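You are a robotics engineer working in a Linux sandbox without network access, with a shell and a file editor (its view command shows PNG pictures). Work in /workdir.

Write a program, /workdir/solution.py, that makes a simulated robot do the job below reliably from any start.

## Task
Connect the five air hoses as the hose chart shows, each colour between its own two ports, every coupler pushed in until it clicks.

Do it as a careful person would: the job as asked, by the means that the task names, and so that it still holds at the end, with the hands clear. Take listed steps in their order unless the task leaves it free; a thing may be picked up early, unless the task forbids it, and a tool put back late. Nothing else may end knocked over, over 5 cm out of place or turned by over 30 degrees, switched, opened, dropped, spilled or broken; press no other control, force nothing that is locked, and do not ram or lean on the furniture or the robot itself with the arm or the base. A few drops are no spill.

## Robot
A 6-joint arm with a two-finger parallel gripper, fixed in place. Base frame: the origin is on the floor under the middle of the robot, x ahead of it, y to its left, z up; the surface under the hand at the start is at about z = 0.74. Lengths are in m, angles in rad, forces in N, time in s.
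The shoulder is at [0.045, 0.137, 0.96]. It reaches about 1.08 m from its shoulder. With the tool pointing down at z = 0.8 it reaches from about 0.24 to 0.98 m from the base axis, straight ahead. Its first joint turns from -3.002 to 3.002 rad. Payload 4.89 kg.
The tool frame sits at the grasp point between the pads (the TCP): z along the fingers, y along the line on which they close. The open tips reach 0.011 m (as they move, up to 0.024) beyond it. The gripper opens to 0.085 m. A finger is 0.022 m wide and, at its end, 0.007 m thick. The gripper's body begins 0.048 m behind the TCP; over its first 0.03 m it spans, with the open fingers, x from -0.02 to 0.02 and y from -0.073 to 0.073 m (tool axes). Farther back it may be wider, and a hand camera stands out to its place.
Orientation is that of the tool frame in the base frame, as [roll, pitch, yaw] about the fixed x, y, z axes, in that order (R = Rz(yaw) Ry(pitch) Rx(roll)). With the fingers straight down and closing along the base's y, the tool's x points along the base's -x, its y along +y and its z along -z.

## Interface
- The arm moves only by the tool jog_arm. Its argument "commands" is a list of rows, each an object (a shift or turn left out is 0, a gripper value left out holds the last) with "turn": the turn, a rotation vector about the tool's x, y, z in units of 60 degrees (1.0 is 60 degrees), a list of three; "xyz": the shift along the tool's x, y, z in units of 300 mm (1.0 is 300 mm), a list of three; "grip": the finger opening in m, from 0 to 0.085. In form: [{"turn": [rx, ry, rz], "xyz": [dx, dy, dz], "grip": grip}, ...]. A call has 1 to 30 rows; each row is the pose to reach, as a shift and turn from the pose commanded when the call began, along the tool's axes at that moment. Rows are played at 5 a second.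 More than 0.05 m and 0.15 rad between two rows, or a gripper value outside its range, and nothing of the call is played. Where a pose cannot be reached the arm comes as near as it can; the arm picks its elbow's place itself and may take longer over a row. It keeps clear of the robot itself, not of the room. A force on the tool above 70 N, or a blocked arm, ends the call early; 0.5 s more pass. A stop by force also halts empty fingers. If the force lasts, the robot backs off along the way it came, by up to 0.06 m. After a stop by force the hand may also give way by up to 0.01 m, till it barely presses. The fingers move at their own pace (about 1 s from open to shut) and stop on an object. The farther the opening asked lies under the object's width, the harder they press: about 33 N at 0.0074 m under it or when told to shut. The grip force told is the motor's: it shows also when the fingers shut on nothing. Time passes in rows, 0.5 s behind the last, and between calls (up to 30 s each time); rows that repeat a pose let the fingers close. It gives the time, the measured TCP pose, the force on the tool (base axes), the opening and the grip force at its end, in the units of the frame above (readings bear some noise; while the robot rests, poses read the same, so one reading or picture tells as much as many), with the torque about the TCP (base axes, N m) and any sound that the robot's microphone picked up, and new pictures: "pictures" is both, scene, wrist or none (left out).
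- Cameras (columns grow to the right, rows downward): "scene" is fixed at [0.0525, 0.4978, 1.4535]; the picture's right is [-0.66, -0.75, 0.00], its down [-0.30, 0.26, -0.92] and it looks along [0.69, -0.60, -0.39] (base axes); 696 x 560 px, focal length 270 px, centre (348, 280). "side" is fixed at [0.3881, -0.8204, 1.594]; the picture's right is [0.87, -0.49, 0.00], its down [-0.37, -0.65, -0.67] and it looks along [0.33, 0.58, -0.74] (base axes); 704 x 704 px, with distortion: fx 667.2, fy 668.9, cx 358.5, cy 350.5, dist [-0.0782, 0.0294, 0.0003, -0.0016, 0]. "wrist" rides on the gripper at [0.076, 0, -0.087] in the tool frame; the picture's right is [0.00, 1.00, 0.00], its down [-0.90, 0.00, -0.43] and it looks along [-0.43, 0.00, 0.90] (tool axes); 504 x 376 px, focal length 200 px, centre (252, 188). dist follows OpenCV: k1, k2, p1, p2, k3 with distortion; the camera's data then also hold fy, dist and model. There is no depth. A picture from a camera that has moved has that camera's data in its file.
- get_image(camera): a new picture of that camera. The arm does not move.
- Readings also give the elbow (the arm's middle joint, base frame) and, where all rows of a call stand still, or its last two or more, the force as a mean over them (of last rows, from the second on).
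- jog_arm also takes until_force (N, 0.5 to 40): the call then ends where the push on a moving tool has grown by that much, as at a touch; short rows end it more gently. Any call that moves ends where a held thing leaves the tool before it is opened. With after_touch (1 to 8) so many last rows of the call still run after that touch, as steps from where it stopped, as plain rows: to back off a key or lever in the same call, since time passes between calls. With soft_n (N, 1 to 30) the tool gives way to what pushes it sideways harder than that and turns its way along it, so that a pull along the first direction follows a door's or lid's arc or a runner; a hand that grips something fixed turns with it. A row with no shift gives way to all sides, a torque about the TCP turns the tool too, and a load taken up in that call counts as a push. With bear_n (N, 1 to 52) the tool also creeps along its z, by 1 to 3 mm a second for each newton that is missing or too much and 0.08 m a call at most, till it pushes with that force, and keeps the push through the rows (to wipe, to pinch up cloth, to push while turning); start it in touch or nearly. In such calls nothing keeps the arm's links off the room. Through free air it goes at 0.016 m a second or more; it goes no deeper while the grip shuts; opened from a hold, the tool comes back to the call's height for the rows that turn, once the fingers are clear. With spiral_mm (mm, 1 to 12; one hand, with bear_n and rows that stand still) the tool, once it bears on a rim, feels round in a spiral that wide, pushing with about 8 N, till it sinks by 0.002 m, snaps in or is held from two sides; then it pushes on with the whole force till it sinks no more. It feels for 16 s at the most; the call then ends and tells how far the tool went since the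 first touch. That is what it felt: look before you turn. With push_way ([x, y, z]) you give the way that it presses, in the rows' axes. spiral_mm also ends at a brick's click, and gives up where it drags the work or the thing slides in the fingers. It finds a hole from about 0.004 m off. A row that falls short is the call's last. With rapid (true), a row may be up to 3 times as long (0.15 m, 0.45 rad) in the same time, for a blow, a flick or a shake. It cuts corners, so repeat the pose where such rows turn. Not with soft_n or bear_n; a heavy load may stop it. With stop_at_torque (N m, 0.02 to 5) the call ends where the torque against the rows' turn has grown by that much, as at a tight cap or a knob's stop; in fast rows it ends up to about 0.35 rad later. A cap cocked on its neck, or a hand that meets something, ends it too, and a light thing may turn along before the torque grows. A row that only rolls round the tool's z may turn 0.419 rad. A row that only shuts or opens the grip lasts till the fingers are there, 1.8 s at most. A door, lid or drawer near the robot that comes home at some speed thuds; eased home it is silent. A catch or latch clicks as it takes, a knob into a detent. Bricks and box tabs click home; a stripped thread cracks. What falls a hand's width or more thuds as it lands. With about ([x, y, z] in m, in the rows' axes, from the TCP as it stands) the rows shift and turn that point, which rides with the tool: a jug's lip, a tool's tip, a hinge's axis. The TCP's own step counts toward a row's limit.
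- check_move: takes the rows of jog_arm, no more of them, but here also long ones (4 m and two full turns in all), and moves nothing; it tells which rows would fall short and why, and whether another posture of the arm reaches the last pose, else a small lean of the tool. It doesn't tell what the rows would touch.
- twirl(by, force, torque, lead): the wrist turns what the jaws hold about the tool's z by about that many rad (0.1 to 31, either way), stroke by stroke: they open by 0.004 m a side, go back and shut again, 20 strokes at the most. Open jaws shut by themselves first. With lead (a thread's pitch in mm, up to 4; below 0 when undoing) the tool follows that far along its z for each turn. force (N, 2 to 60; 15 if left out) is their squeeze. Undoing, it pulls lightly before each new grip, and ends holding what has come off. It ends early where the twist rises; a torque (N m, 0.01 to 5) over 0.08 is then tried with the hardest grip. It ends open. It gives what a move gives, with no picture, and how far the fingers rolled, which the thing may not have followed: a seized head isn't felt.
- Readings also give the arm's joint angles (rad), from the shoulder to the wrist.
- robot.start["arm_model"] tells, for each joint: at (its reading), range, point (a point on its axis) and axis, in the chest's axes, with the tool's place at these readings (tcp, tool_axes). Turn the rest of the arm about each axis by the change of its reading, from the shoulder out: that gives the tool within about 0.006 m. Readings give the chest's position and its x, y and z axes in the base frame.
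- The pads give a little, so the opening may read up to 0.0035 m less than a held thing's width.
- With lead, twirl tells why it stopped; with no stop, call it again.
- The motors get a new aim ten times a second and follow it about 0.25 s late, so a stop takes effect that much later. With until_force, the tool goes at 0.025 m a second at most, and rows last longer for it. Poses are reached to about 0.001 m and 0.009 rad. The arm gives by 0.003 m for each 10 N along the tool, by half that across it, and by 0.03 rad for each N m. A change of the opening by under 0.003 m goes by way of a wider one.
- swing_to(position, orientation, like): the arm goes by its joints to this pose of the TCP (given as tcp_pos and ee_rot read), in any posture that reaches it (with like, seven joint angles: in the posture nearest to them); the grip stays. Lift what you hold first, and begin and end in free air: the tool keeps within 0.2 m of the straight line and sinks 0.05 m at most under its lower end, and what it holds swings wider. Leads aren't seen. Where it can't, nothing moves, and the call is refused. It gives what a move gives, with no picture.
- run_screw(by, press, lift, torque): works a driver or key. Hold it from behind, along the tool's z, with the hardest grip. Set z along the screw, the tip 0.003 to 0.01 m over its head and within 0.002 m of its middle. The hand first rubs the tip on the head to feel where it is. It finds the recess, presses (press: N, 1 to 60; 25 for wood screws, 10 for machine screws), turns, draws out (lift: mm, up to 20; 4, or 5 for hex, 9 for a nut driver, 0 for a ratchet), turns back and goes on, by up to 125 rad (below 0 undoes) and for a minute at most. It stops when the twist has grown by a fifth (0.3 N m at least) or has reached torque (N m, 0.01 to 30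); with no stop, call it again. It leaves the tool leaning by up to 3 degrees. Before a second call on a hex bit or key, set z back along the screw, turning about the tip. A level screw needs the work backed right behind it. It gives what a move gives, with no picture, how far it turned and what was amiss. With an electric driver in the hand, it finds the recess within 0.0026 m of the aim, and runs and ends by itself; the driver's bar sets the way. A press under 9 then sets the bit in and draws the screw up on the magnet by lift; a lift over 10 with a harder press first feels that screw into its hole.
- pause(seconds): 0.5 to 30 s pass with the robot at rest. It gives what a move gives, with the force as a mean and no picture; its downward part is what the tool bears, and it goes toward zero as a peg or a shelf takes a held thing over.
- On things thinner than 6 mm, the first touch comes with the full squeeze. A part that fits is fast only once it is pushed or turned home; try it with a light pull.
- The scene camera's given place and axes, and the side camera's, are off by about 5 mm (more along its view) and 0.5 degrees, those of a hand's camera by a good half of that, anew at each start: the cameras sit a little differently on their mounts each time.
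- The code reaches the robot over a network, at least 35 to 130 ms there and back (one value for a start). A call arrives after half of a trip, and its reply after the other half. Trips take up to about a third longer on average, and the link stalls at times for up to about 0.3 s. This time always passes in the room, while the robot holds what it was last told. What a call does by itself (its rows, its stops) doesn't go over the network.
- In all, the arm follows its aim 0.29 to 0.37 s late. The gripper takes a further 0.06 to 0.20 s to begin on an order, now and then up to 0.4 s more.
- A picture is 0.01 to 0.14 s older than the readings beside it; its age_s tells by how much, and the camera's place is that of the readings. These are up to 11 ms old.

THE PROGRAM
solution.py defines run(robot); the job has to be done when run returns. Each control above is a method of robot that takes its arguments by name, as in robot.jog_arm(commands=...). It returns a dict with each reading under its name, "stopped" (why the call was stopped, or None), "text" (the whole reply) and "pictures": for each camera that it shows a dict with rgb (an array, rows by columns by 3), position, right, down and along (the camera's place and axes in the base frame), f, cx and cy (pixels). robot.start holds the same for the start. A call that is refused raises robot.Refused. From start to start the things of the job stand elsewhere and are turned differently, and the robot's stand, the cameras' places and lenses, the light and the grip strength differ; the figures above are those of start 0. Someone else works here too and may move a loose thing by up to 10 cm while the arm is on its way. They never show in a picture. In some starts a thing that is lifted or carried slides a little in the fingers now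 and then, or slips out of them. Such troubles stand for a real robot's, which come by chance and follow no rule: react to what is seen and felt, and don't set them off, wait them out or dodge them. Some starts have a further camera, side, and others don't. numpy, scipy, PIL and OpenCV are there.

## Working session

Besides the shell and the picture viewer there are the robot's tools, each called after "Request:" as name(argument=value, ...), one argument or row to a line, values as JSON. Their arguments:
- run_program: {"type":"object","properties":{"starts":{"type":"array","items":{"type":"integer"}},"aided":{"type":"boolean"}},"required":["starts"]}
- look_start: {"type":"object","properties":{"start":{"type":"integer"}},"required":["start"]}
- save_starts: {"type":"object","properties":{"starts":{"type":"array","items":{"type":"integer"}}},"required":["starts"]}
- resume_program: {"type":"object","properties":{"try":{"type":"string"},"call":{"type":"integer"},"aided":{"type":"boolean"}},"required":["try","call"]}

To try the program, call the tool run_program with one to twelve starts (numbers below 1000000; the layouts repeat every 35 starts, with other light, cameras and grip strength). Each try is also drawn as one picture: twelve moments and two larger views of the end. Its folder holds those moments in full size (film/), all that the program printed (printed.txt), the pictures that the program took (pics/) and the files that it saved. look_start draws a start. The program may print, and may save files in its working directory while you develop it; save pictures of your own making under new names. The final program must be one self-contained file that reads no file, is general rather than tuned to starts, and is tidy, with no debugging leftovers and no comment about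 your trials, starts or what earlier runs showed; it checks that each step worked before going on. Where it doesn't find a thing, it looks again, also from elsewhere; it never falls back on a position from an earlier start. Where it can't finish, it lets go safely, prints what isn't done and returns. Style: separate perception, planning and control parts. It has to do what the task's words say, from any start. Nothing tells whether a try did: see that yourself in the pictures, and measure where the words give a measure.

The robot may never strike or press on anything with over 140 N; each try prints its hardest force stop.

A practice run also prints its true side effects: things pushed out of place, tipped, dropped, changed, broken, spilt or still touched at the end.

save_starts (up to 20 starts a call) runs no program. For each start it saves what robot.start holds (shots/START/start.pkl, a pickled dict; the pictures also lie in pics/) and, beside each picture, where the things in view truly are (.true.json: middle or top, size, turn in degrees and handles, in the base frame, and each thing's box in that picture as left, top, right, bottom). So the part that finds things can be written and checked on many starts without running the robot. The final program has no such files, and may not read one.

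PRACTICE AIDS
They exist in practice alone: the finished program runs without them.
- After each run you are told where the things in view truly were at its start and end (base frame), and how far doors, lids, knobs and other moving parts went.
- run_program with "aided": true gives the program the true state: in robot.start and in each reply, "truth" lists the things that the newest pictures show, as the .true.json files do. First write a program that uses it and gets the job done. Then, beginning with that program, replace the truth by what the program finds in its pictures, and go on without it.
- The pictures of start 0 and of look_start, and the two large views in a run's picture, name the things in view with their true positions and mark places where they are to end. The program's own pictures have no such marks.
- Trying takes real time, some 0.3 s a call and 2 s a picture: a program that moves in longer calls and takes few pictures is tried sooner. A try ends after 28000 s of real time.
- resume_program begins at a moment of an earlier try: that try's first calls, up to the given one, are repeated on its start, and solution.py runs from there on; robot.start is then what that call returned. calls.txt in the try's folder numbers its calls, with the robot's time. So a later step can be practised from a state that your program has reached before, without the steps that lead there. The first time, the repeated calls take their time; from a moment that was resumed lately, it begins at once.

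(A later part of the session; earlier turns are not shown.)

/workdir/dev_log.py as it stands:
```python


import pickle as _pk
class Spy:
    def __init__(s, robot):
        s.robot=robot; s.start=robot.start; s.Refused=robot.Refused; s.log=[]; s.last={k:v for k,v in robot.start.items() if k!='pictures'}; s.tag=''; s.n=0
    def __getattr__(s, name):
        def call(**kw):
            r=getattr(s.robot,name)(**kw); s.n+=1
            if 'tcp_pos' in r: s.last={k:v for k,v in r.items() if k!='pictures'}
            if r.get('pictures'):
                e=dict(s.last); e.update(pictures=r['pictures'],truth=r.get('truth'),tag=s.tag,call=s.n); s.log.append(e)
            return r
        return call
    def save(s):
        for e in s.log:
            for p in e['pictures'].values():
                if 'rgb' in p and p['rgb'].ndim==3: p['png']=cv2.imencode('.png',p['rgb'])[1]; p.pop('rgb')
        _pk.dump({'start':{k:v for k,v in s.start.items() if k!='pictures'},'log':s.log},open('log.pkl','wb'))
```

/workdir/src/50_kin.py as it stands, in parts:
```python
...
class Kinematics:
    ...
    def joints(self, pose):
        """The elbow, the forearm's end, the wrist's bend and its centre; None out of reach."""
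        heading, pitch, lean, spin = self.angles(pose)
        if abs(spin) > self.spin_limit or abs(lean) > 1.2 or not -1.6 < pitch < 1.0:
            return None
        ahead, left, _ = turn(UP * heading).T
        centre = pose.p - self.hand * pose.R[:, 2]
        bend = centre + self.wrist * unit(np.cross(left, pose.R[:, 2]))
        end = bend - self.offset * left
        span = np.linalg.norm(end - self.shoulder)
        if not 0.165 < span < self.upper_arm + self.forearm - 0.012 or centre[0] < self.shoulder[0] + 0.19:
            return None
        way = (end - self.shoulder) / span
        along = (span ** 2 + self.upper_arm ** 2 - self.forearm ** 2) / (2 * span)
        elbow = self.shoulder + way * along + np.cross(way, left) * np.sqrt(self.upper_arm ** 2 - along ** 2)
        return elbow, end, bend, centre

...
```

```bash
cd /workdir && cat src/80_job.py
```

```text
class Setback(Exception):
    """A step did not work; the job goes on from a new look."""


class Job:
    TRIES, TOWS = 9, 5

    def __init__(self, robot):
        self.arm, self.refused = Arm(robot), robot.Refused
        self.scene = self.planner = self.held = None
        self.hints, self.tries, self.tows, self.surveys = {}, Counter(), Counter(), 0

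    # ---- Looking ---------------------------------------------------------------------

    def look_from(self, eye, target, heading=0.0):
        """A view from high up, taken before the scene is known."""
        arm = self.arm
        inward = unit((arm.kinematics.shoulder - eye) * [1, 1, 0])
        for pull in sorted(np.arange(-0.2, 0.5, 0.01), key=abs):
            pose = aim_camera(arm.camera_in_tool, eye + pull * inward, target, heading)
            if arm.kinematics.reaches(pose):
                arm.move(pose)
                break
        return arm.look()

    def set_up(self):
        """Finds the rig, calibrates the camera on its ports and reads the chart."""
        for x, y in ((0.6, -0.2), (0.55, 0.0), (0.5, -0.35), (0.7, -0.1), (0.4, -0.1), (0.6, 0.25)):
            view = self.look_from(np.array([x, y, 1.22]), np.array([x + 0.06, y, NOMINAL_TABLE]))
            self.arm.mount.white = table_colour(view)
            rough = find_rig(view)
            rig = rough and calibrate([self.look_from(rough.to_base(eye), rough.to_base(target), heading)
                                       for eye, target, heading in CALIBRATION_VIEWS], rough, self.arm.mount)
            if rig:
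                break
        else:
            raise Setback("the row of valves and cylinders was not found")
        for eye, target in CHART_VIEWS:
            view = self.look_from(rig.to_base(eye), rig.to_base(target))
            chart = find_chart(view, rig.table)
            wiring = chart and read_chart(view, chart)
            if wiring:
                self.scene = Scene(rig, chart, wiring)
                self.planner = Planner(self.arm.kinematics, self.arm.camera_in_tool, self.scene)
                return
        raise Setback("the hose chart could not be read")

    def look(self):
        view = self.arm.look()
        view.mask(self.scene.rig, self.scene.chart)
        return view

    def look_round(self, poses):
        return [self.look() for pose in poses if self.go(pose)]

    def survey(self):
        """Looks over the whole table and notes where the loose hoses lie."""
        scene = self.scene
        self.surveys += 1
        views = self.look_round(self.planner.survey_views(0.03 * (self.surveys % 3 - 1)))
        if len(views) > 1:
            covered = lying_hoses(views, scene.rig)
            scene.clouds.update({colour: covered[colour] for colour in COLOURS if not scene.ends_in(colour)})
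        return views

    def check_chart(self):
        """Makes sure where the chart stands before the hand works near it."""
        scene = self.scene
        for eye, target in CHART_VIEWS:
            if self.go(self.planner.view_pose(scene.rig.to_base(eye), scene.rig.to_base(target))):
                chart = find_chart(self.arm.look(), scene.rig.table)
                if chart:
                    scene.chart = chart
                    return

    def note_cloud(self, views, colour, middle, reach):
        """Renews that part of a hose's cloud which lies within reach of the middle."""
        scene = self.scene
        old, new = scene.clouds[colour], hose_cloud(views, colour, scene.rig, scene.chart, middle, reach)
        scene.clouds[colour] = np.r_[new, old[np.linalg.norm(old - middle, axis=1) >= reach]]
        return new

    def free_couplers(self, views, colour, cloud):
        seated = [self.scene.seated_coupler(colour, port) for port in self.scene.ends_in(colour)]
        return [coupler for coupler in find_couplers(views, colour, cloud)
                if all(apart(coupler, other) > 0.012 for other in seated)]

    def inspect(self, expected):
        """Looks closely at where a coupler is expected; gives the views and the coupler."""
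        colour, place = expected.colour, behind_tip(expected, GRIP_AT)
        views = self.look_round(self.planner.views_round(place, 0.2, 4, 0.2 * self.tries[colour]))
        clouds = {other: self.note_cloud(views, other, place, 0.12) for other in filter(self.scene.ends_out, COLOURS)}
        found = [coupler if coupler.axis @ expected.axis > 0 else fit_coupler(views, flipped(coupler))
                 for coupler in self.free_couplers(views, colour, clouds[colour])]
        found = list(filter(is_sure, found + [fit_coupler(views, expected)]))
        if not found:
            raise Setback("the coupler is not where it was expected")
        best = max(found, key=lambda coupler: coupler.score - 2 * apart(coupler, expected))
        return views, settle(best, self.scene.rig.table)

    # ---- Moving ----------------------------------------------------------------------

    def go(self, goal, opening=TRAVEL_OPENING):
        """Takes the empty hand to a pose; False if there is none, no way, or the arm was stopped."""
        route = goal and self.planner.route(self.arm.pose, goal, opening)
        return bool(route) and self.arm.move(*route, grip=opening)

    def carry(self, *goals, step=0.022):
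        done = self.arm.move(*goals, step=step)
        if self.arm.opening < 0.009:
            self.held = None
            raise Setback("the coupler slipped out of the fingers")
        if not done:
            raise Setback("the arm was stopped while it carried a coupler")

    def carry_round(self, goal, allowed=None):
        route = self.planner.route(self.arm.pose, goal, HOLD_OPENING, self.held, allowed)
        if route is None:
            raise Setback("there is no way on with the coupler")
        self.carry(*route)

    def leave_port(self, held, port):
        """Opens the fingers a little and draws them out to the front of the row."""
        arm, self.held = self.arm, None
        arm.set_grip(RELEASE_OPENING)
        clear = moved(arm.pose, -0.035 * across(UP, arm.pose.R[:, 2]) + 0.008 * UP)
        arm.move(clear, self.planner.before_port(held, port), step=0.015)

    def recover(self):
        """Sets down what the hand holds and frees the fingers."""
        arm, rig = self.arm, self.scene.rig
        if self.held and in_base(arm.pose, self.held).tip[2] > rig.table + 0.05:
            u, v, _ = rig.to_rig(in_base(arm.pose, self.held).tip)
            low = upright_pose(self.held, rig.to_base((u, min(v, -FRONT), 0.015)), -across(UP, arm.pose.R[:, 2]))
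            arm.move(*self.planner.route(arm.pose, low, HOLD_OPENING, self.held) or [], step=0.022)
        self.held = None
        if arm.opening < 0.02 or arm.pose.p[2] < rig.table + 0.06:
            arm.set_grip(max(arm.opening, RELEASE_OPENING))
            ways = [moved(arm.pose, 0.045 * way) for way in (-arm.pose.R[:, 2], across(arm.pose.R[:, 1]))]
            gaps = self.planner.room(ways, RELEASE_OPENING, self.scene.hoses()).solid
            arm.move(ways[np.minimum(gaps, 0.004).argmax()], step=0.015)

    # ---- Towing ----------------------------------------------------------------------

    def tow(self, colour, tow):
        """Pinches a lying hose and draws it along the planned path."""
        arm = self.arm
        self.tows[colour] += 1
        if tow is None or not self.go(moved(tow.pose, 0.05 * UP), TOW_OPENING):
            raise Setback("the hose cannot be pinched")
        offset = hose_offset(self.look(), colour, tow.point + HOSE_RADIUS * UP, across(UP, tow.pose.R[:, 0]))
        if offset is None:
            raise Setback("the hose is not where it was")
        arm.reach(moved(tow.pose, offset + 0.011 * UP))
        arm.shift(-0.0112 * UP, step=0.002, until_force=5)
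        if arm.pose.p[2] > tow.pose.p[2] + 0.0065:
            raise Setback("a finger came down on something")
        arm.set_grip(0.0)
        if arm.opening < 0.001:
            raise Setback("the fingers did not shut on the hose")
        if not arm.move(*tow.path, step=0.02, until_force=12):
            arm.shift(min(tow.path[-1].p[2] - arm.pose.p[2], 0) * UP, step=0.01, until_force=5)
        arm.set_grip(TRAVEL_OPENING)
        arm.shift(0.05 * UP, step=0.02)

    # ---- One end of a hose -----------------------------------------------------------

    def pick(self, views, coupler):
        """Grips the coupler and lifts it a little."""
        arm = self.arm
        grasp = next((grasp for grasp in self.planner.grasps(coupler)[:4]
                      if self.go(moved(grasp.pose, 0.04 * grasp.way_in), grasp.opening)), None)
        if grasp is None:
            raise Setback("there is no way to the coupler")
        view = self.look()
        seen = settle(fit_coupler(views + [view], coupler), self.scene.rig.table)
        if not is_sure(seen._replace(score=match(view, seen) + 0.05)) or apart(seen, coupler) > 0.004:
            raise Setback("the coupler is not where it was")
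        pose = moved(grasp.pose, behind_tip(seen, GRIP_AT) - behind_tip(coupler, GRIP_AT))
        arm.reach(moved(pose, 0.016 * grasp.way_in))
        arm.shift(-0.016 * grasp.way_in, step=0.004, until_force=6)
        if (arm.pose.p - pose.p) @ grasp.way_in > 0.003:
            raise Setback("a finger came down on something")
        if not self.shut_on_coupler():
            raise Setback("the fingers did not shut on the coupler")
        held = in_tool(arm.pose, seen)
        self.held = held._replace(tip=held.tip * [1, 0, 1], axis=unit(held.axis * [1, 0, 1]))
        self.carry(moved(arm.pose, 0.03 * grasp.way_in))

    def shut_on_coupler(self):
        self.arm.set_grip(0.0)
        return 0.012 < self.arm.opening < 0.0178

    def lay_down(self, lay):
        """Lifts the hose till it hangs, and lets its other end down on the spot."""
        rising, falling = self.planner.laying(self.held, lay, self.arm.pose)
        if not rising:
            raise Setback("the hose cannot be lifted clear")
        self.carry_round(rising[0])
        self.carry(*rising[1:])
        self.arm.rest(1.0)
        self.carry(*falling)

    def check_hold(self, limit):
        """Notes if the camera shows that the coupler has slid in the fingers by more than the limit."""
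        seen = fit_held(self.look(), self.held)
        slid = np.linalg.norm(seen.tip - self.held.tip) > limit or seen.axis @ self.held.axis < np.cos(40 * limit)
        if slid and is_sure(seen):
            self.held = seen._replace(tip=seen.tip * [1, 0, 1], axis=unit(seen.axis * [1, 0, 1]))

    def plug(self, port):
        """Brings the coupler in from the front, pushes it in till it clicks and tries it with a light pull."""
        arm, above = self.arm, self.planner.above_port
        for limit in (0.005, 0.005, 0.001, 0.001):
            self.carry(above(self.held, port, 0.014), step=0.012)
            self.check_hold(limit)
            arm.reach(above(self.held, port, 0.0015))
            clicks = arm.clicks
            arm.feel_in()
            if arm.clicks == clicks and in_base(arm.pose, self.held).tip[2] < self.scene.rig.ports[port, 2] - 0.004:
                arm.ease()
                arm.set_grip(0.017)
                arm.set_grip(0.0)
                arm.shift(-0.015 * UP, step=0.003, until_force=22)
            if arm.clicks > clicks and arm.is_held_down():
                self.scene.seated.add(port)
                return self.leave_port(self.held, port)
            arm.ease()
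            arm.shift(0.014 * UP, step=0.003)
        self.carry(above(self.held, port, 0.025), self.planner.before_port(self.held, port))
        raise Setback("the coupler did not click in")

    def plug_first_end(self, lay):
        colour, scene = self.held.colour, self.scene
        self.lay_down(lay)
        scene.clouds[colour] = scene.half_arch(lay.port, lay.spot)
        self.plug(lay.port)
        onward = across(UP, lay.spot - scene.nut(lay.port))
        self.hints[colour] = Coupler(colour, lay.spot, unit(onward - 0.5 * UP), 1.0)

    def grip_in_port(self, colour, port, lift):
        """Grips a coupler that stands in its port; False if there is none."""
        held = usual_hold(colour)
        if not self.go(self.planner.before_port(held, port), RELEASE_OPENING):
            raise Setback("there is no way to the port")
        pose = self.planner.above_port(held, port, lift - SEATED_DEPTH)
        self.arm.move(moved(pose, -0.035 * across(UP, pose.R[:, 2]) + 0.008 * UP), pose, step=0.006, until_force=6)
        self.held = held if self.shut_on_coupler() else None
        if self.arm.opening < 0.009:
            self.scene.seated.discard(port)
        if self.held is None:
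            self.leave_port(held, port)
        return self.held is not None

    # ---- The hoses -------------------------------------------------------------------

    def begin_hose(self, colour, views, line):
        """Plugs in the handier end of a loose hose, or first draws an end out into the open."""
        scene, options = self.scene, []
        for way in (line, line[::-1]):
            guess = end_coupler(colour, way, scene.rig.table)
            fit = fit_coupler(views, guess)
            coupler = settle(fit, scene.rig.table) if is_sure(fit) and apart(fit, guess) < 0.01 else guess
            far_in = scene.is_behind_row(coupler.tip) and not scene.is_parked(coupler.tip)
            options += [(grasp.cost + 5 * far_in, self.planner.lay(coupler).cost, coupler)
                        for grasp in self.planner.grasps(coupler)[:1]]
        grasp_cost, _, coupler = min(options, key=lambda option: option[0] + option[1], default=(np.inf, 0, None))
        stuck = grasp_cost > 1.0 or self.tries[colour] > 2 * self.tows[colour] + 1
        if stuck and self.tows[colour] < self.TOWS and not scene.is_behind_row(line):
            return self.tow(colour, self.planner.spread(colour, line))
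        self.tries[colour] += 1
        if coupler is None:
            raise Setback("no coupler can be gripped")
        views, coupler = self.inspect(coupler)
        lay = self.planner.lay(coupler)
        self.pick(views, coupler)
        return self.plug_first_end(lay)

    def finish_hose(self, colour):
        """Plugs in the second end; if that lies out of reach, the hose is laid anew."""
        scene = self.scene
        self.tries[colour] += 1
        (first,), (second,) = scene.ends_in(colour), scene.ends_out(colour)
        expected = self.hints.pop(colour, None) or self.find_second_end(colour)
        if expected:
            self.pick(*self.inspect(expected))
            self.carry_round(self.planner.before_port(self.held, second), self.planner.on_leash(self.held, self.arm.pose))
            self.plug(second)
        elif self.grip_in_port(colour, first, 0.0):
            scene.seated.discard(first)
            self.carry(moved(self.arm.pose, 0.03 * UP), step=0.003)
            self.carry(self.planner.before_port(self.held, first))
            self.plug_first_end(min((self.planner.lay_at(colour, first, out) for out in LAY_LINES), key=by_cost))

    def find_second_end(self, colour):
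        """The free coupler of a begun hose, if it can be gripped in front of the row."""
        if self.tries[colour] % 5 == 0:
            return None
        views, anchor = self.survey(), self.scene.nut(self.scene.ends_in(colour)[0])
        cloud = self.note_cloud(views, colour, anchor, HOSE_LENGTH[colour] + 0.08)
        for coupler in self.free_couplers(views, colour, cloud):
            coupler = coupler if coupler.axis @ (coupler.tip - anchor) > 0 else flipped(coupler)
            if not self.scene.is_behind_row(coupler.tip) and self.planner.grasps(settle(coupler, self.scene.rig.table)):
                return coupler
        return None

    def step(self, colours):
        """Does the next thing for the unfinished hoses.

        Standing hoses bar the way to the back of the row, so all that lie there are fetched first.
        """
        scene, planner = self.scene, self.planner
        for colour in filter(scene.ends_in, colours):
            return self.finish_hose(colour)
        views = self.survey()
        lines = {colour: centre_line(scene.clouds[colour]) for colour in colours}
        for colour in colours:
            if lines[colour] is None or (scene.is_caught(lines[colour]) and self.tows[colour] >= self.TOWS):
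                self.tries[colour] += 3
                raise Setback("a hose cannot be got at")
        behind = sorted((colour for colour in colours if scene.is_behind_row(lines[colour])), key=scene.wiring.get)
        for colour in filter(lambda colour: scene.is_caught(lines[colour]), behind):
            return self.tow(colour, planner.free_from_chart(colour, lines[colour]))
        for colour, parking in zip(behind, cycle(PARKING)):
            if not scene.is_parked(lines[colour][[0, -1]]) and self.tows[colour] < self.TOWS:
                self.check_chart()
                return self.tow(colour, planner.fetch(colour, lines[colour], parking))
        colour = (sorted(set(colours) - set(behind), key=HOSE_LENGTH.get) + behind[::-1])[0]
        return self.begin_hose(colour, views, lines[colour])

    def check_seats(self):
        """Looks at every plugged coupler, and presses home by hand those that do not look seated."""
        scene, views = self.scene, self.look_round(self.planner.port_views())
        for colour in COLOURS:
            for port in scene.ends_in(colour):
                lift, score = seat_match(views, scene.seated_coupler(colour, port))
                if (lift > 0.003 or score < 0.3) and self.grip_in_port(colour, port, 0.008):
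                    self.arm.shift(-0.015 * UP, step=0.003, until_force=22)
                    if self.arm.is_held_down():
                        self.leave_port(self.held, port)
                    else:
                        scene.seated.discard(port)
                        self.plug(port)

    def attempt(self, action, *arguments):
        try:
            action(*arguments)
        except (Setback, self.refused):
            self.recover()

    def unfinished(self):
        return [colour for colour in COLOURS if self.scene.ends_out(colour) and self.tries[colour] < self.TRIES]

    def run(self):
        self.set_up()
        scene = self.scene
        for _ in range(3):
            while self.unfinished():
                self.attempt(self.step, self.unfinished())
            self.attempt(self.check_seats)
            if not self.unfinished():
                break
        self.go(self.planner.view_pose(scene.rig.to_base((0.3, -0.3, 0.45)), scene.rig.to_base((0.3, 0, 0.05))))
        for colour in COLOURS:
            for port in scene.ends_out(colour):
                print(f"Not done: the {colour} hose is not connected to {PORT_NAMES[port]}.")


def run(robot):
    try:
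        Job(robot).run()
    except Setback as setback:
        print(f"Not done: no hose is connected, as {setback}.")
```

```bash
cd /workdir && sed -i 's/if abs(spin) > self.spin_limit or abs(lean) > 1.2 or not -1.6 < pitch < 1.0:/if abs(spin) > self.spin_limit or not -1.02 < lean < 1.1 or not -1.6 < pitch < 1.0:/' src/50_kin.py && ./build.sh dev_log.py dev_run.py && cat build.sh && timeout 500 python3 t13.py 23 19 24 29 10 2>&1 | tail -40
```

```text
#!/bin/bash
# build.sh [dev tail]: solution.py = src parts (+ dev tail)
cat src/*.py > sol.py
cat sol.py $@ > solution.py
23|[0.57 0.12]|blu2/0.105 0.0|gre8/0.135 0.0|bla7/0.105 0.0|red1/0.135 0.0 g0.2|yel6/0.105 0.1 g0.3|[0.22, 0.31, 0.17, 0.15]|24s
19|[0.57 0.12]|blu2/0.105 0.0|gre8/0.135 0.0|bla7/0.105 0.0|red1/0.135 0.0 g0.2|yel6/0.105 0.1 g0.3|[0.22, 0.31, 0.17, 0.15]|19s
24|[0.63 0.13]|blu2/0.105 0.0|gre8/0.135 0.0|bla7/0.105 0.0|red1/0.135 0.0 g0.2|yel6/0.105 0.1 g0.3|[0.2, 0.2, 0.17, 0.15]|PVROUTE|24s
29|[0.68 0.02]|blu2/0.105 0.0|gre8/0.135 0.0|bla7/0.105 0.0|red1/0.135 0.0 g0.2|yel6/0.105 0.1 g0.3|[0.2, 0.2, 0.17, 0.15]|17s
10|[0.77 0.18]|blu2/0.105 0.0|gre8/0.135 0.0|bla7/0.105 0.0|red1/0.135 0.0 g0.2|yel6/0.105 0.1 g0.3|[0.2, 0.2, 0.17, 0.15]|22s
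```

```bash
cd /workdir && cat src/20_view.py src/25_chart.py src/28_trace.py
```

```text
# ======================================================================================
# Perception
# ======================================================================================

def ramp(value, low, high):
    return np.clip((value - low) / (high - low), 0, 1)


def sample(image, pixels, outside=0.0):
    """Bilinear look-up of an image at pixel positions of any shape."""
    flat = pixels.reshape(-1, 2).astype(np.float32)
    padded = np.resize(flat, (len(flat) // 1024 + 1, 1024, 2))
    values = cv2.remap(image, padded, None, cv2.INTER_LINEAR, borderValue=(outside,) * 4)
    values = values.reshape((-1,) + image.shape[2:])[:len(flat)]
    return values.reshape(pixels.shape[:-1] + image.shape[2:])


class Mount:
    """How the wrist camera truly sits, against its given place, and the light's colour."""

    def __init__(self):
        self.shift, self.twist, self.white = np.zeros(3), np.eye(3), None


class View:
    """One picture of the wrist camera."""

    def __init__(self, picture, tool, opening, mount):
        self.rgb, self.tool, self.opening, self.mount = picture["rgb"], tool, opening, mount
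        self.given = Pose(np.array(picture["position"], float),
                          np.array([picture[key] for key in ("right", "down", "along")]).T)
        self.f = picture["f"]
        self.centre = np.array([picture["cx"], picture["cy"]]) - 0.5
        self.cover = self.free = self.known = self.plain = None

    @property
    def camera(self):
        return Pose(self.given.p + self.given.R @ self.mount.shift, self.given.R @ self.mount.twist)

    def depth(self, points):
        eye, axes = self.camera
        return (points - eye) @ axes[:, 2]

    def project(self, points):
        eye, axes = self.camera
        local = (points - eye) @ axes
        pixels = local[..., :2] * (self.f / np.maximum(local[..., 2:], 1e-3)) + self.centre
        return np.clip(pixels, -5000, 5000)

    def rays(self, pixels):
        flat = (np.asarray(pixels, float) - self.centre) / self.f
        return np.concatenate([flat, np.ones_like(flat[..., :1])], axis=-1) @ self.camera.R.T

    def on_level(self, pixels, height):
        rays, eye = self.rays(pixels), self.camera.p
        return eye + rays * ((height - eye[2]) / rays[..., 2:])

    @cached_property
    def maps(self):
        return colour_maps(self.rgb, self.mount.white)

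    def mask(self, rig, chart):
        """Notes where the picture shows the gripper, the room or the bare table, and how far off the solids are."""
        height, width = self.rgb.shape[:2]
        rays = self.rays(np.stack(np.meshgrid(np.arange(0.5, width, 2), np.arange(0.5, height, 2)), axis=-1))
        eye = self.camera.p
        cover = np.minimum(rig.first_hit(eye, rays), chart.first_hit(eye, rays))
        self.cover, table = (np.minimum(run, 9).astype(np.float32).repeat(2, axis=0).repeat(2, axis=1)
                             for run in (cover, rig.first_hit(eye, rays, [TABLE_TOP])))
        self.free = np.ones((height, width), np.float32)
        balls = hand_balls(round(self.opening, 3))
        centres = self.tool.p + balls[:, :3] @ self.tool.R.T
        pixels, depths = np.round(self.project(centres)).astype(np.int32), self.depth(centres)
        for side in (-1, 1):
            cv2.fillConvexPoly(self.free, cv2.convexHull(pixels[(balls[:, 3] == 0) & (side * balls[:, 1] > 0)]), 0)
        for pixel, depth, radius in zip(pixels, depths, balls[:, 3]):
            if radius > 0 and depth > 0.03:
                cv2.circle(self.free, pixel.tolist(), round((radius + 0.004) * self.f / depth), 0, -1)
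        self.free[height * 7 // 8:] = 0
        self.known = self.free * (np.minimum(self.cover, table) < 8)
        self.plain = cv2.erode(self.known * (self.cover > 8), np.ones((3, 3), np.uint8))

    def shows(self, points, pixels):
        """1 where nothing known hides the point at its pixel, else 0."""
        return sample(self.free, pixels) * (self.depth(points) < sample(self.cover, pixels) + 0.003)


def table_colour(view):
    """The colour of the bare table: the commonest of the paler greys."""
    pixels = view.rgb[:view.rgb.shape[0] * 3 // 5].reshape(-1, 3).astype(np.float32)
    level = pixels.mean(axis=1)
    pale = (level > np.percentile(level, 55)) & (level < np.percentile(level, 90))
    return np.median(pixels[pale], axis=0)


def colour_maps(rgb, white):
    """For each colour, how surely (0 to 1) each pixel shows it. Brass counts as yellow."""
    image = rgb.astype(np.float32) / white.astype(np.float32)
    r, g, b = image[..., 0], image[..., 1], image[..., 2]
    top = image.max(axis=2) + 0.12
    return {
        "blue": ramp(np.minimum(b - r, 2.6 * (g - r)) / top, 0.2, 0.45) * ramp((b - g) / top, 0.05, 0.15),
        "navy": ramp((b - g) / top, 0.2, 0.35),
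        "red": ramp((r - g) / top, 0.2, 0.42) * ramp((g - b) / top, 0.24, 0.14),
        "green": ramp((g - np.maximum(r, b)) / top, 0.08, 0.25),
        "yellow": ramp((g - b) / top, 0.12, 0.3) * ramp((r - g) / top, -0.08, 0.02),
        "black": ramp(top - 0.12, 0.62, 0.44) * ramp((top - 0.12 - image.min(axis=2)) / top, 0.28, 0.16),
    }


def find_rig(view):
    """The rig's rough place, from its red knob, blue port rings and cylinder caps, or None."""
    rings = cv2.GaussianBlur(view.maps["blue"], (0, 0), 1.5)
    navy = cv2.GaussianBlur(view.maps["navy"], (0, 0), 1.5)
    caps = np.array([(u + du, v, 0.048) for u in PORTS[[0, 1, 8, 9], 0]
                     for du in (-0.011, 0.011) for v in (-0.024, 0.011)])
    _, _, stats, middles = cv2.connectedComponentsWithStats((view.maps["red"] > 0.5).astype(np.uint8))
    steps = np.arange(-0.016, 0.0161, 0.002)
    shifts = np.array([(dx, dy, 0) for dx in steps for dy in steps])
    best, best_score = None, 0.3
    for middle in middles[1:][stats[1:, cv2.CC_STAT_AREA] > 30]:
        knob = view.on_level(middle, NOMINAL_TABLE + KNOB_TOP[2] - 0.005)
        knob[2] = NOMINAL_TABLE + KNOB_TOP[2]
        for yaw in np.radians(np.arange(-150, -30, 0.5)):
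            axes = turn(UP * yaw)
            origins = (knob - axes @ KNOB_TOP + shifts)[:, None]
            score = (sample(rings, view.project(origins + PORTS @ axes.T)).mean(axis=1)
                     + 0.4 * sample(navy, view.project(origins + caps @ axes.T)).mean(axis=1))
            if score.max() > best_score:
                best, best_score = Rig(origins[score.argmax(), 0], yaw), score.max()
    return best


def find_ring(view, port, reach):
    """The pixel of the middle of the port ring within reach of the expected place, or None."""
    cell, half = 0.0004, 18
    span = np.arange(-half - round(reach / cell), half + round(reach / cell) + 1) * cell
    grid = port + np.stack(np.broadcast_arrays(span[None, :], span[:, None], 0.0), axis=-1)
    pixels = view.project(grid)
    if view.depth(port) > 0.3 or pixels.min() < 0 or np.any(pixels > view.rgb.shape[1::-1]):
        return None
    patch = sample(view.rgb.astype(np.float32) / view.mount.white.astype(np.float32), pixels)
    blueness = np.minimum(patch[..., 2] - patch[..., 0], 2.2 * (patch[..., 1] - patch[..., 0]))
    blueness /= patch[..., 2] + 0.15
    radius = np.hypot(*np.mgrid[-half:half + 1, -half:half + 1]) * cell
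    pattern = ramp(radius, 0.0035, 0.0051).astype(np.float32)
    match = cv2.matchTemplate(blueness, pattern, cv2.TM_CCOEFF_NORMED, mask=(radius < 0.0063).astype(np.uint8))
    match = np.nan_to_num(match, posinf=0, neginf=0)
    row, col = np.unravel_index(match.argmax(), match.shape)
    if match[row, col] < 0.8 or not (0 < row < len(match) - 1 and 0 < col < len(match) - 1):
        return None
    if blueness[row:row + 2 * half + 1, col:col + 2 * half + 1][abs(radius - 0.0056) < 0.0006].mean() < 0.2:
        return None
    fine = [0.5 * (a - c) / (a - 2 * b + c)
            for a, b, c in (match[row, col - 1:col + 2], match[row - 1:row + 2, col])]
    return view.project(grid[row + half, col + half] + cell * np.array(fine + [0]))


def calibrate(views, rig, mount):
    """Fits the rig's place and the camera's mount to the rings; None if too few are seen."""
    state = np.r_[rig.origin, rig.yaw, mount.shift, turn_vector(mount.twist)]

    def apply(x):
        mount.shift, mount.twist = x[4:7], turn(x[7:10])
        return Rig(x[:3], x[3])

    def misfit(x):
        ports = apply(x).ports
        errors = [view.project(ports[port]) - pixel for view, port, pixel in seen]
        return np.r_[np.ravel(errors), x[4:7] / 0.03, x[7:10] / 0.05]

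    for reach in (0.012, 0.005, 0.002):
        seen = [(view, i, find_ring(view, port, reach)) for view in views for i, port in enumerate(rig.ports)]
        seen = [entry for entry in seen if entry[2] is not None]
        if len(seen) < 10 or len({id(entry[0]) for entry in seen}) < 3:
            return None
        for scale in (2.0, 0.3):
            fit = least_squares(misfit, state, loss="cauchy", f_scale=scale, x_scale=1e-3)
            state = fit.x
        rig = apply(state)
    return rig if np.median(np.abs(fit.fun)) < 0.4 else None


class Chart:
    """The leaning board. Its own coordinates: x from the middle, y up from the foot."""

    LEAN, HALF_WIDTH, LENGTH = np.radians(30), 0.21, 0.305
    LEGEND = 1e-3 * np.array([(-172.3, y) for y in (91.0, 72.5, 54.3, 36.0, 18.0)])
    WIRES = 1e-3 * np.array([(x, 189.0) for x in (-183, -124.2, -73.6, -25, 2, 29.2, 56.5, 83.8, 126.4, 183)])

    def __init__(self, foot, yaw):
        self.foot, self.yaw = foot, yaw
        self.right, self.back, _ = turn(UP * yaw).T
        self.slope = self.back * np.sin(self.LEAN) + UP * np.cos(self.LEAN)

    def to_base(self, places):
        return self.foot + places[..., :1] * self.right + places[..., 1:] * self.slope

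    def distance(self, points):
        """About the distance to the board and its stand."""
        offset = points - self.foot
        front = offset @ np.cross(self.right, self.slope)
        gaps = np.stack([np.abs(offset @ self.right) - self.HALF_WIDTH, front, -offset @ self.back,
                         offset[..., 2] - self.LENGTH * np.cos(self.LEAN), offset @ self.back - 0.2])
        return gaps.max(axis=0)

    def first_hit(self, eye, rays):
        """How many of its lengths each ray runs before it meets the board."""
        normal = np.cross(self.right, self.slope)
        run = (self.foot - eye) @ normal / (rays @ normal + 1e-9)
        offset = eye + rays * run[..., None] - self.foot
        on_board = (np.abs(offset @ self.right) < self.HALF_WIDTH) & (offset[..., 2] > 0)
        return np.where(on_board & (run > 0) & (offset @ self.slope < self.LENGTH), run, np.inf)


def find_chart(view, table):
    """The board's place, from its legend and the ends of its lines, or None."""
    maps = [cv2.GaussianBlur(view.maps[colour], (0, 0), 1.5) for colour in COLOURS]
    lines = -np.log(cv2.GaussianBlur(view.rgb.min(axis=2).astype(np.float32), (0, 0), 0.8) + 20)
    patch = Chart.LEGEND[:, None] + np.array([(-0.013, 0), (0, 0), (0.013, 0)])
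    wires = Chart.WIRES[:, None] + np.array([(0, 0), (-0.012, 0), (0.012, 0)])

    def score(chart):
        pixels = view.project(chart.to_base(patch))
        legend = np.mean([sample(image, row).mean() for image, row in zip(maps, pixels)])
        ink = sample(lines, view.project(chart.to_base(wires)))
        return legend + 2 * np.clip(ink[:, 0] - ink[:, 1:].max(axis=1), -0.1, 0.5).mean()

    _, _, stats, middles = cv2.connectedComponentsWithStats((view.maps["blue"] > 0.5).astype(np.uint8))
    charts = []
    for middle in middles[1:][stats[1:, cv2.CC_STAT_AREA] > 15]:
        for yaw in np.radians(np.arange(-125, -55, 0.7)):
            offset = Chart(UP * 0.002, yaw).to_base(Chart.LEGEND[0])
            charts.append(Chart(view.on_level(middle, table + offset[2]) - offset + UP * 0.002, yaw))
    if not charts:
        return None
    best = max(charts, key=score)

    def nudged(x):
        return Chart(best.foot + [0.002 * x[0], 0.002 * x[1], 0], best.yaw + 0.01 * x[2])

    fit = minimize(lambda x: -score(nudged(x)), np.zeros(3), method="Nelder-Mead",
                   options={"initial_simplex": np.eye(4, 3), "maxfev": 120})
    return nudged(fit.x) if -fit.fun > 0.9 else None


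def read_chart(view, chart):
    """For each colour the two ports that its line joins, or None if that isn't clear."""
    def hue(ink):
        return ink / (np.abs(ink).mean(axis=1, keepdims=True) + 1e-6) - 1

    image = view.rgb.astype(np.float32) + 1
    span = np.stack(np.meshgrid(np.linspace(-0.01, 0.01, 21), np.linspace(-0.003, 0.003, 4)), axis=-1)
    strips = sample(image, view.project(chart.to_base(Chart.WIRES[:, None, None] + span)), 1.0).mean(axis=1)
    paper = strips[:, [0, 1, 2, -3, -2, -1]].mean(axis=1)
    lines = hue((1 - strips[:, 5:-5] / paper[:, None]).sum(axis=1))
    legend = hue(1 - sample(image, view.project(chart.to_base(Chart.LEGEND))) / np.median(paper, axis=0))
    likeness = unit(lines) @ unit(legend).T
    black = np.argsort(np.linalg.norm(lines, axis=1))[:2]
    likeness[:, COLOURS.index("black")] = -1
    likeness[black, COLOURS.index("black")] = 2
    wiring = {colour: tuple(np.flatnonzero(likeness.argmax(axis=1) == i).tolist())
              for i, colour in enumerate(COLOURS)}
    clear = likeness.max(axis=1).min() > 0.8 and all(len(ports) == 2 for ports in wiring.values())
    return wiring if clear else None


# How much of the red, green and blue light each hose takes away.
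INKS = unit(np.array([(0.9, 0.58, 0.2), (0.35, 0.9, 0.9), (0.2, 0.38, 0.95), (0.9, 0.5, 0.8), (1.0, 1.0, 1.0)]))
CELL, LINE_STEP = 0.002, 0.005


def table_ink(views, grid):
    """By the median of the views: the share of the light that things on the table take away; inf if hidden."""
    inks = []
    for view in views:
        image, pixels = view.rgb.astype(np.float32) + 2, view.project(grid)
        bare = cv2.morphologyEx(cv2.blur(image, (3, 3)), cv2.MORPH_CLOSE, np.ones((17, 17), np.uint8))
        inks.append(np.where(sample(view.plain, pixels)[..., None] > 0.9, sample(1 - image / bare, pixels), np.inf))
    inks = np.sort(inks, axis=0)
    count = np.isfinite(inks).sum(axis=0, keepdims=True)
    middles = [np.take_along_axis(inks, index, axis=0)[0] for index in ((count - 1) // 2, count // 2)]
    return np.where(count[0] > 1, np.mean(middles, axis=0), np.inf)


def lying_hoses(views, rig):
    """For each colour, the points of the table that its hose covers."""
    (u_low, u_high), (v_low, v_high), _ = TABLE_TOP
    u, v = np.meshgrid(np.arange(u_low + 0.015, u_high - 0.015, CELL), np.arange(v_low + 0.015, v_high - 0.1, CELL))
    grid = rig.to_base(np.stack([u, v, np.full_like(u, HOSE_RADIUS)], axis=-1))
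    ink, gap, around = table_ink(views, grid), rig.distance(grid), np.ones((3, 3), bool)
    not_bare = ndimage.binary_dilation(ink.max(axis=-1) > 0.15, around) & (gap > 0.003)
    ink[np.isinf(ink)] = 0
    kind = np.where((ink.max(axis=-1) > 0.24) & (gap > 0.006), (ink @ INKS.T).argmax(axis=-1), -1)
    kind[(kind == COLOURS.index("black")) & ((ink.max(axis=-1) < 0.38) | (gap < 0.01))] = -1
    covered = {}
    for i, colour in enumerate(COLOURS):
        pieces = ndimage.label(kind == i, around)[0]
        fringe = ndimage.binary_dilation((kind >= 0) & (kind != i), iterations=2)
        area = np.bincount(pieces[~fringe], minlength=pieces.max() + 1) * CELL ** 2
        hose = (pieces > 0) & (area[pieces] > 1e-4)
        groups = ndimage.label(ndimage.binary_dilation(hose, around, 25, not_bare), around)[0]
        covered[colour] = grid[hose & (groups == np.bincount(groups[hose], minlength=1).argmax())]
    return covered


def centre_line(points):
    """The line from end to end through a hose's points, or None if they are too few."""
    if len(points) < 100:
        return None
    tree = cKDTree(points)
    nodes = np.array([points[near].mean(axis=0) for near in tree.query_ball_point(points[::3], 0.008)])
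    gaps = np.linalg.norm(nodes[:, None] - nodes, axis=-1) + 1e-6
    links, end = gaps * np.sqrt(1 + gaps / 0.01), 0
    for _ in range(2):
        far, before = csgraph.dijkstra(links, indices=end, return_predecessors=True)
        end = far.argmax()
    path = [end]
    while before[path[-1]] >= 0:
        path.append(before[path[-1]])
    run = np.r_[0, np.cumsum(np.linalg.norm(np.diff(nodes[path], axis=0), axis=1))]
    line = np.array([np.interp(np.arange(0, run[-1], LINE_STEP), run, column) for column in nodes[path].T]).T
    return line if len(line) > 16 else None


def end_coupler(colour, line, table):
    """About where the coupler lies at which the line begins."""
    axis = unit(line[1] - line[7])
    tip = line[1] + axis * (0.009 if colour == "yellow" else 0.013)
    return Coupler(colour, np.r_[tip[:2], table + BODY_RADIUS], axis, 1.0)
```

```bash
cd /workdir && cat src/30_hose.py; cat ev.py tr.py cr.py
```

```text
VOXEL = 0.0025


def hose_cloud(views, colour, rig, chart, middle, reach):
    """The points within reach of the middle that show the colour from nearly every side."""
    if len(views) < 3:
        return np.zeros((0, 3))
    heights = rig.table + VOXEL * np.arange(1, min(100, reach / VOXEL + 20))
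    cells = []
    for view in views:
        lit = (view.maps[colour] * (view.plain if colour == "black" else view.known) > 0.6).astype(np.uint8)
        lit -= cv2.morphologyEx(lit, cv2.MORPH_OPEN, np.ones((31, 31), np.uint8))
        pixels = np.argwhere(lit)[:, ::-1]
        pixels = pixels[np.linalg.norm(np.cross(unit(view.rays(pixels)), middle - view.camera.p), axis=1) < reach]
        pixels = pixels[::1 + len(pixels) // 1500]
        points = view.on_level(pixels[:, None], heights[heights < view.camera.p[2] - 0.06, None])
        points = rig.to_rig(points[np.linalg.norm(points - middle, axis=-1) < reach])
        cells.append((np.round(points / VOXEL).astype(np.int64) + 512) @ [1 << 20, 1 << 10, 1])
    cells = np.unique(np.concatenate(cells))
    points = rig.to_base(VOXEL * ((cells[:, None] >> [20, 10, 0] & 1023) - 512))
    tally = np.zeros((len(points), 3), np.float32)
    for view in views:
        pixels = view.project(points)
        shown = view.shows(points, pixels) * sample(view.known, pixels)
        hit = shown * ramp(sample(view.maps[colour], pixels), 0.1, 0.7)
        tally += np.stack([hit, shown - hit, hit * sample(view.plain, pixels)], axis=1)
        hopeful = tally[:, 1] < 0.25 * len(views)
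        points, tally = points[hopeful], tally[hopeful]
    hits, misses, plain_hits = tally.T
    points = points[(hits > 2.4) & (misses < 0.25 * hits) & ((plain_hits > 1.5) | (colour != "black"))]
    points = points[(rig.distance(points) > 0.002) & ((chart.distance(points) > 0.015) | (points[:, 2] < rig.table + 0.016))]
    return points[cKDTree(points).query_ball_point(points, 0.006, return_length=True) > 3]


# The stretches of a coupler and its hose: from, to, radius, whether of brass.
COUPLER_PARTS = ((0.0, 0.0015, 0.0022, True), (0.0015, NIPPLE_END, NIPPLE_RADIUS, True),
                 (NIPPLE_END, BODY_FLAT_END, 0.0078, False), (BODY_FLAT_END, BODY_END, 0.0064, False),
                 (BODY_END, NUT_END, NUT_RADIUS, True), (NUT_END, 0.06, HOSE_RADIUS, False))


class Patch:
    """The pixels of a view round a place, to compare with a drawn coupler."""

    def __init__(self, view, colour, middle, reach, count):
        self.eye, self.colour = view.camera.p, colour
        self.pixel_size = max(view.depth(middle), 0.03) / view.f
        radius = reach / self.pixel_size
        step = max(1.0, radius * np.sqrt(np.pi / count))
        offsets = np.stack(np.meshgrid(*[np.arange(-radius, radius, step)] * 2), axis=-1)
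        pixels = np.round(view.project(middle) + offsets[np.linalg.norm(offsets, axis=-1) < radius])
        shown = view.shows(middle, pixels) > 0.9
        pixels, self.share = pixels[shown], shown.mean()
        self.blur = 0.8 * step * self.pixel_size + 0.0002
        self.rays = unit(view.rays(pixels))
        self.body, self.brass = sample(view.maps[colour], pixels), sample(view.maps["yellow"], pixels)
        others = [sample(view.maps[other], pixels) for other in COLOURS if other not in (colour, "yellow", "black")]
        self.weight = 1 - 0.8 * np.max(others, axis=0)
        self.doubt = (1 - sample(view.plain, pixels)) * (colour == "black")

    def draw(self, tips, axes):
        """For each coupler: how far each pixel shows its colour, shows brass, and lies near it."""
        offset = self.eye - tips
        cos = axes @ self.rays.T
        sin = np.sqrt(np.maximum(1 - cos ** 2, 0.01))
        aside = np.abs(np.cross(offset, axes) @ self.rays.T) / sin
        back = (cos * (offset @ self.rays.T) - np.sum(offset * axes, axis=1, keepdims=True)) / sin ** 2
        body, brass, nearest = 0.0, 0.0, np.inf
        for start, end, radius, is_brass in COUPLER_PARTS:
            bulge = np.sqrt(np.maximum(radius ** 2 - aside ** 2, 0)) * np.abs(cos)
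            gap = np.maximum(aside - radius, np.maximum(start - back, back - end) * sin - bulge)
            cover = np.clip(0.5 - gap / (2 * self.blur), 0, 1)
            room = 1 - body - brass
            cover = np.where(cos < 0, np.minimum(cover, room), cover)
            kept = 1 - np.maximum(cover - room, 0) / (body + brass + 1e-9)
            body, brass = body * kept + cover * (not is_brass), brass * kept + cover * is_brass
            nearest = np.minimum(nearest, gap) if end <= NUT_END else nearest
        return body, brass, ramp(nearest, 0.0045 + self.blur, 0.002 + self.blur)

    def compare(self, tips, axes):
        """By coupler, channel and pixel: the errors, and what they would be on a bare table."""
        body, brass, near = self.draw(tips, axes)
        if self.colour == "yellow":
            drawn, errors = [body + brass], [body + brass - self.body]
        else:
            drawn = [body, 1.5 * brass]
            errors = [(body - self.body) * np.where(body < self.body, 1 - self.doubt, 1), 1.5 * (brass - self.brass)]
        return np.stack(errors, axis=1) * (near * self.weight)[:, None], np.stack(drawn, axis=1) * self.weight


def patches_at(views, colour, middle, reach, count, most=5):
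    patches = [Patch(view, colour, middle, reach, count) for view in views if view.depth(middle) > 0.04]
    return sorted((patch for patch in patches if patch.share > 0.35), key=lambda patch: patch.pixel_size)[:most]


def likeness(patches, tips, axes):
    """For each coupler: 1 for a perfect match, 0 for no better than a bare table."""
    error, bare = sum(np.sum(np.square(patch.compare(tips, axes)), axis=-1) for patch in patches)
    return np.mean(1 - (error + 2) / (bare + 2), axis=1)


def is_sure(coupler):
    """Yellow is judged without the contrast of its brass ends, so it has to match better."""
    return coupler.score > (0.87 if coupler.colour == "yellow" else 0.6)


def fit_coupler(views, coupler):
    """The coupler's pose that best explains the nearest views."""
    middle = behind_tip(coupler, GRIP_AT)
    patches = patches_at(views, coupler.colour, middle, 0.032, 3000)
    if len(patches) < 2:
        return coupler._replace(score=0.0)
    sides = np.array([across(coupler.axis), np.cross(coupler.axis, across(coupler.axis))])

    def pose(x):
        axis = unit(coupler.axis + x[:, 3:] @ sides / 0.02)
        return middle + x[:, :3] + GRIP_AT * axis, axis

    def errors(x):
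        return np.concatenate([patch.compare(*pose(x))[0].reshape(len(x), -1) for patch in patches], axis=1)

    tips, axes = pose(descend(errors, np.zeros(5))[None])
    return Coupler(coupler.colour, tips[0], axes[0], likeness(patches, tips, axes)[0])


def match(view, coupler):
    """How well one view shows the coupler where it is said to be; 0 if it is hidden."""
    patches = patches_at([view], coupler.colour, behind_tip(coupler, GRIP_AT), 0.032, 3000)
    return likeness(patches, coupler.tip[None], coupler.axis[None])[0] if patches else 0.0


def flipped(coupler):
    return coupler._replace(tip=behind_tip(coupler, 2 * GRIP_AT), axis=-coupler.axis)


def hose_offset(view, colour, point, way):
    """The step across its way from the point to the middle of a lying hose; None if it is not there."""
    offsets = np.arange(-0.015, 0.0151, 0.0005)[:, None] * np.cross(UP, way)
    strip = point + offsets[:, None] + np.linspace(-0.006, 0.006, 7)[:, None] * way
    profile = sample(view.maps[colour], view.project(strip)).mean(axis=1)
    ridge = np.convolve(profile, np.r_[[-0.1] * 5, 0, 0, [1 / 7] * 7, 0, 0, [-0.1] * 5], "valid")
    return offsets[10 + ridge.argmax()] if ridge.max() > 0.25 else None


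def seat_match(views, coupler):
    """For a coupler that should be seated: by how much it stands too high, and how well that is seen."""
    lifts = np.arange(-0.003, 0.0121, 0.0005)
    patches = patches_at(views, coupler.colour, behind_tip(coupler, GRIP_AT), 0.032, 3000, 2)
    if not patches:
        return 0.0, 0.0
    scores = likeness(patches, coupler.tip + lifts[:, None] * UP, np.tile(coupler.axis, (len(lifts), 1)))
    return lifts[scores.argmax()], scores.max()


def settle(coupler, table):
    """The coupler laid exactly flat, if it seems to lie on the bare table."""
    middle = behind_tip(coupler, GRIP_AT)
    if middle[2] > table + BODY_RADIUS + 0.0013 or abs(coupler.axis[2]) > 0.14:
        return coupler
    axis = unit(coupler.axis * [1, 1, 0])
    return coupler._replace(tip=np.r_[middle[:2], table + BODY_RADIUS] + GRIP_AT * axis, axis=axis)


def descend(errors, x, rounds=12, probe=0.0003):
    """Gauss-Newton steps for a function that takes many parameter rows (in m) at once."""
    for _ in range(rounds):
        values = errors(x + np.r_[np.eye(len(x)), -np.eye(len(x)), np.zeros((1, len(x)))] * probe)
        slopes = (values[:len(x)] - values[len(x):-1]) / (2 * probe)
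        step = -np.linalg.solve(slopes @ slopes.T + 1e4 * np.eye(len(x)), slopes @ values[-1])
        tries = x + np.array([0, 0.5, 1, 2, 4])[:, None] * step
        best = np.sum(errors(tries) ** 2, axis=1).argmin()
        x = tries[best]
        if best == 0 or np.abs(step).max() < 2e-5:
            break
    return x


def find_couplers(views, colour, cloud, most=9):
    """The couplers at the thick places of a hose's cloud, the surest first."""
    index = np.arange(160) + 0.5
    rise, around = 1 - index / 80, index * 2.399963
    ways = np.c_[np.sqrt(1 - rise ** 2) * np.cos(around), np.sqrt(1 - rise ** 2) * np.sin(around), rise]
    axes = np.tile(ways, (3, 1))
    lengths = np.repeat(GRIP_AT + np.array([-0.005, 0, 0.005]), len(ways))[:, None]
    crowd = cKDTree(cloud).query_ball_point(cloud, 0.009, return_length=True)
    found = []
    while len(cloud) and crowd.max() > 45 and most:
        distance = np.linalg.norm(cloud - cloud[crowd.argmax()], axis=1)
        middle = cloud[distance < 0.016].mean(axis=0)
        crowd[distance < 0.024], most = 0, most - 1
        patches = patches_at(views, colour, middle, 0.034, 500)
        if len(patches) >= 2:
            scores = likeness(patches, middle + lengths * axes, axes)
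            reverse = np.where(axes @ axes[scores.argmax()] < -0.5, scores, -np.inf)
            fits = [fit_coupler(views, Coupler(colour, middle + lengths[i] * axes[i], axes[i], 0.0))
                    for i in (scores.argmax(), reverse.argmax())]
            best = max(fits, key=lambda fit: fit.score)
            if is_sure(best):
                found.append(best)
                crowd[np.linalg.norm(cloud - behind_tip(best, GRIP_AT), axis=1) < 0.03] = 0
    found.sort(key=lambda coupler: -coupler.score)
    return [coupler for i, coupler in enumerate(found) if all(apart(coupler, other) > 0.014 for other in found[:i])]


def fit_held(view, held):
    """Where the coupler sits between the pads (tool frame), starting from where it should."""
    R, middle = view.tool.R, behind_tip(held, GRIP_AT)
    patch = Patch(view, held.colour, view.tool.p + R @ middle, 0.04, 20000)
    sight = unit(middle - R.T @ (view.camera.p - view.tool.p))
    ways = np.array([np.cross(sight, [0, 1, 0]), [0, 1, 0], sight])
    sides = np.array([np.cross(held.axis, [0, 1, 0]), [0, 1, 0]])
    stiffness = np.array([100, 1000, 1000, 300, 1000])

    def pose(x):
        axis = unit(held.axis + x[:, 3:] @ sides / 0.02)
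        return view.tool.p + (middle + x[:, :3] @ ways + GRIP_AT * axis) @ R.T, axis @ R.T

    def errors(x):
        return np.c_[patch.compare(*pose(x))[0].reshape(len(x), -1), x * stiffness]

    starts = np.outer(np.arange(-0.012, 0.0121, 0.002), np.eye(5)[0])
    tips, axes = pose(descend(errors, starts[np.sum(errors(starts) ** 2, axis=1).argmin()])[None])
    return in_tool(view.tool, Coupler(held.colour, tips[0], axes[0], likeness([patch], tips, axes)[0]))


# ev.py RUNDIR... : compact event list
import sys,re
for d in sys.argv[1:]:
    out=[]; sp=0
    for l in open(d+'/log.txt'):
        w=l.split()
        if len(w)<3: continue
        if w[2]=='PLUG': out.append(f"{w[3][:3]}{w[4]}@{w[0]}"); sp=0
        elif w[2]=='TOW': out.append(f"tow{w[3][1:4]}@{w[0]}")
        elif w[2]=='SETBACK': out.append(f"[{w[0]} {' '.join(w[3:])[-30:]}]")
        elif w[2]=='grip_in_port': out.append(f"GRIP{w[4]}{w[-1][0]}@{w[0]}")
        elif w[2]=='FOLLOW':
            if 'SPIRAL' in l:
                if sp or 'snap' not in l: out.append('sp'+'+-'['snap' not in l])
                sp+=1
            else: out.append('STOP@'+w[0])
        elif w[2]=='is_held_down' and 'False' in l: out.append('LOOSE')
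        elif w[2]=='real': out.append(f't={w[1]} real={float(w[3]):.0f}')
        elif 'Error' in l: out.append(l.strip()[:100])
    print(d.split('start')[1],' '.join(out))
# tr.py RUN colour : true coupler middles (rig mm) whenever they change
from dl import *
D=pickle.load(open(sys.argv[1]+'/log.pkl','rb')); o,y,_,_=pickle.load(open(sys.argv[1]+'/cal.pkl','rb')); rig=Rig(o,y)
lo,hi=(int(sys.argv[3]),int(sys.argv[4])) if len(sys.argv)>3 else (0,1e9)
last=None
for e in D['log']:
    T=e.get('truth') or []
    if not lo<=e['call']<=hi: continue
    if sys.argv[2]=='chart': c=[np.r_[rig.to_rig(np.array(t['centre']))*1e3] for t in T if 'chart' in t['name']]; n=1
    else: c=sorted([rig.to_rig(np.array(t['centre']))*1e3 for t in T if t['name']==sys.argv[2]+' coupler'],key=lambda p:p[0]); n=2
    if len(c)==n:
        c=np.array(c)
        if last is None or np.abs(c-last).max()>1.5: print(e['call'],e['tag'],c.round().astype(int).tolist()); last=c
# cr.py cols RUN:cam:call[,call..] ... -> v/a.png   (nearest picture of that camera at or after the call)
from dl import *
ims=[]; C={}
for a in sys.argv[2:]:
    r,cam,calls=a.split(':'); import glob; r=glob.glob(f'runs/*{r}')[-1] if '_' in r else sorted(glob.glob(f'runs/*_start{r}'))[-1]
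    if r not in C: C={r:pickle.load(open(r+'/log.pkl','rb'))}
    for c in calls.split(','):
        e=next((e for e in C[r]['log'] if cam in e['pictures'] and e['call']>=int(c)),None)
        if e is None: continue
        im=cv2.imdecode(e['pictures'][cam]['png'],1)
        if cam=='side': im=np.ascontiguousarray(im[170:546,120:624])
        cv2.putText(im,f"{r.split('start')[1]} {e['call']} {e['tag']}",(5,20),0,.6,(255,0,255),2); ims.append(im)
save('v/a.png',mont(ims,int(sys.argv[1])))
```

```bash
cd /workdir && python3 -c "import ast;ast.parse(open('solution.py').read())" && tail -3 solution.py
```

```text
        _side('end'); _log('real',_t.time()-t0); sc=_J['job'].scene
        if sc: _pk.dump((sc.rig.origin,sc.rig.yaw,_J['job'].arm.mount.shift,_J['job'].arm.mount.twist),open('cal.pkl','wb')); _pk.dump((sc.chart.foot,sc.chart.yaw),open('chart.pkl','wb'))
        spy.save()
```

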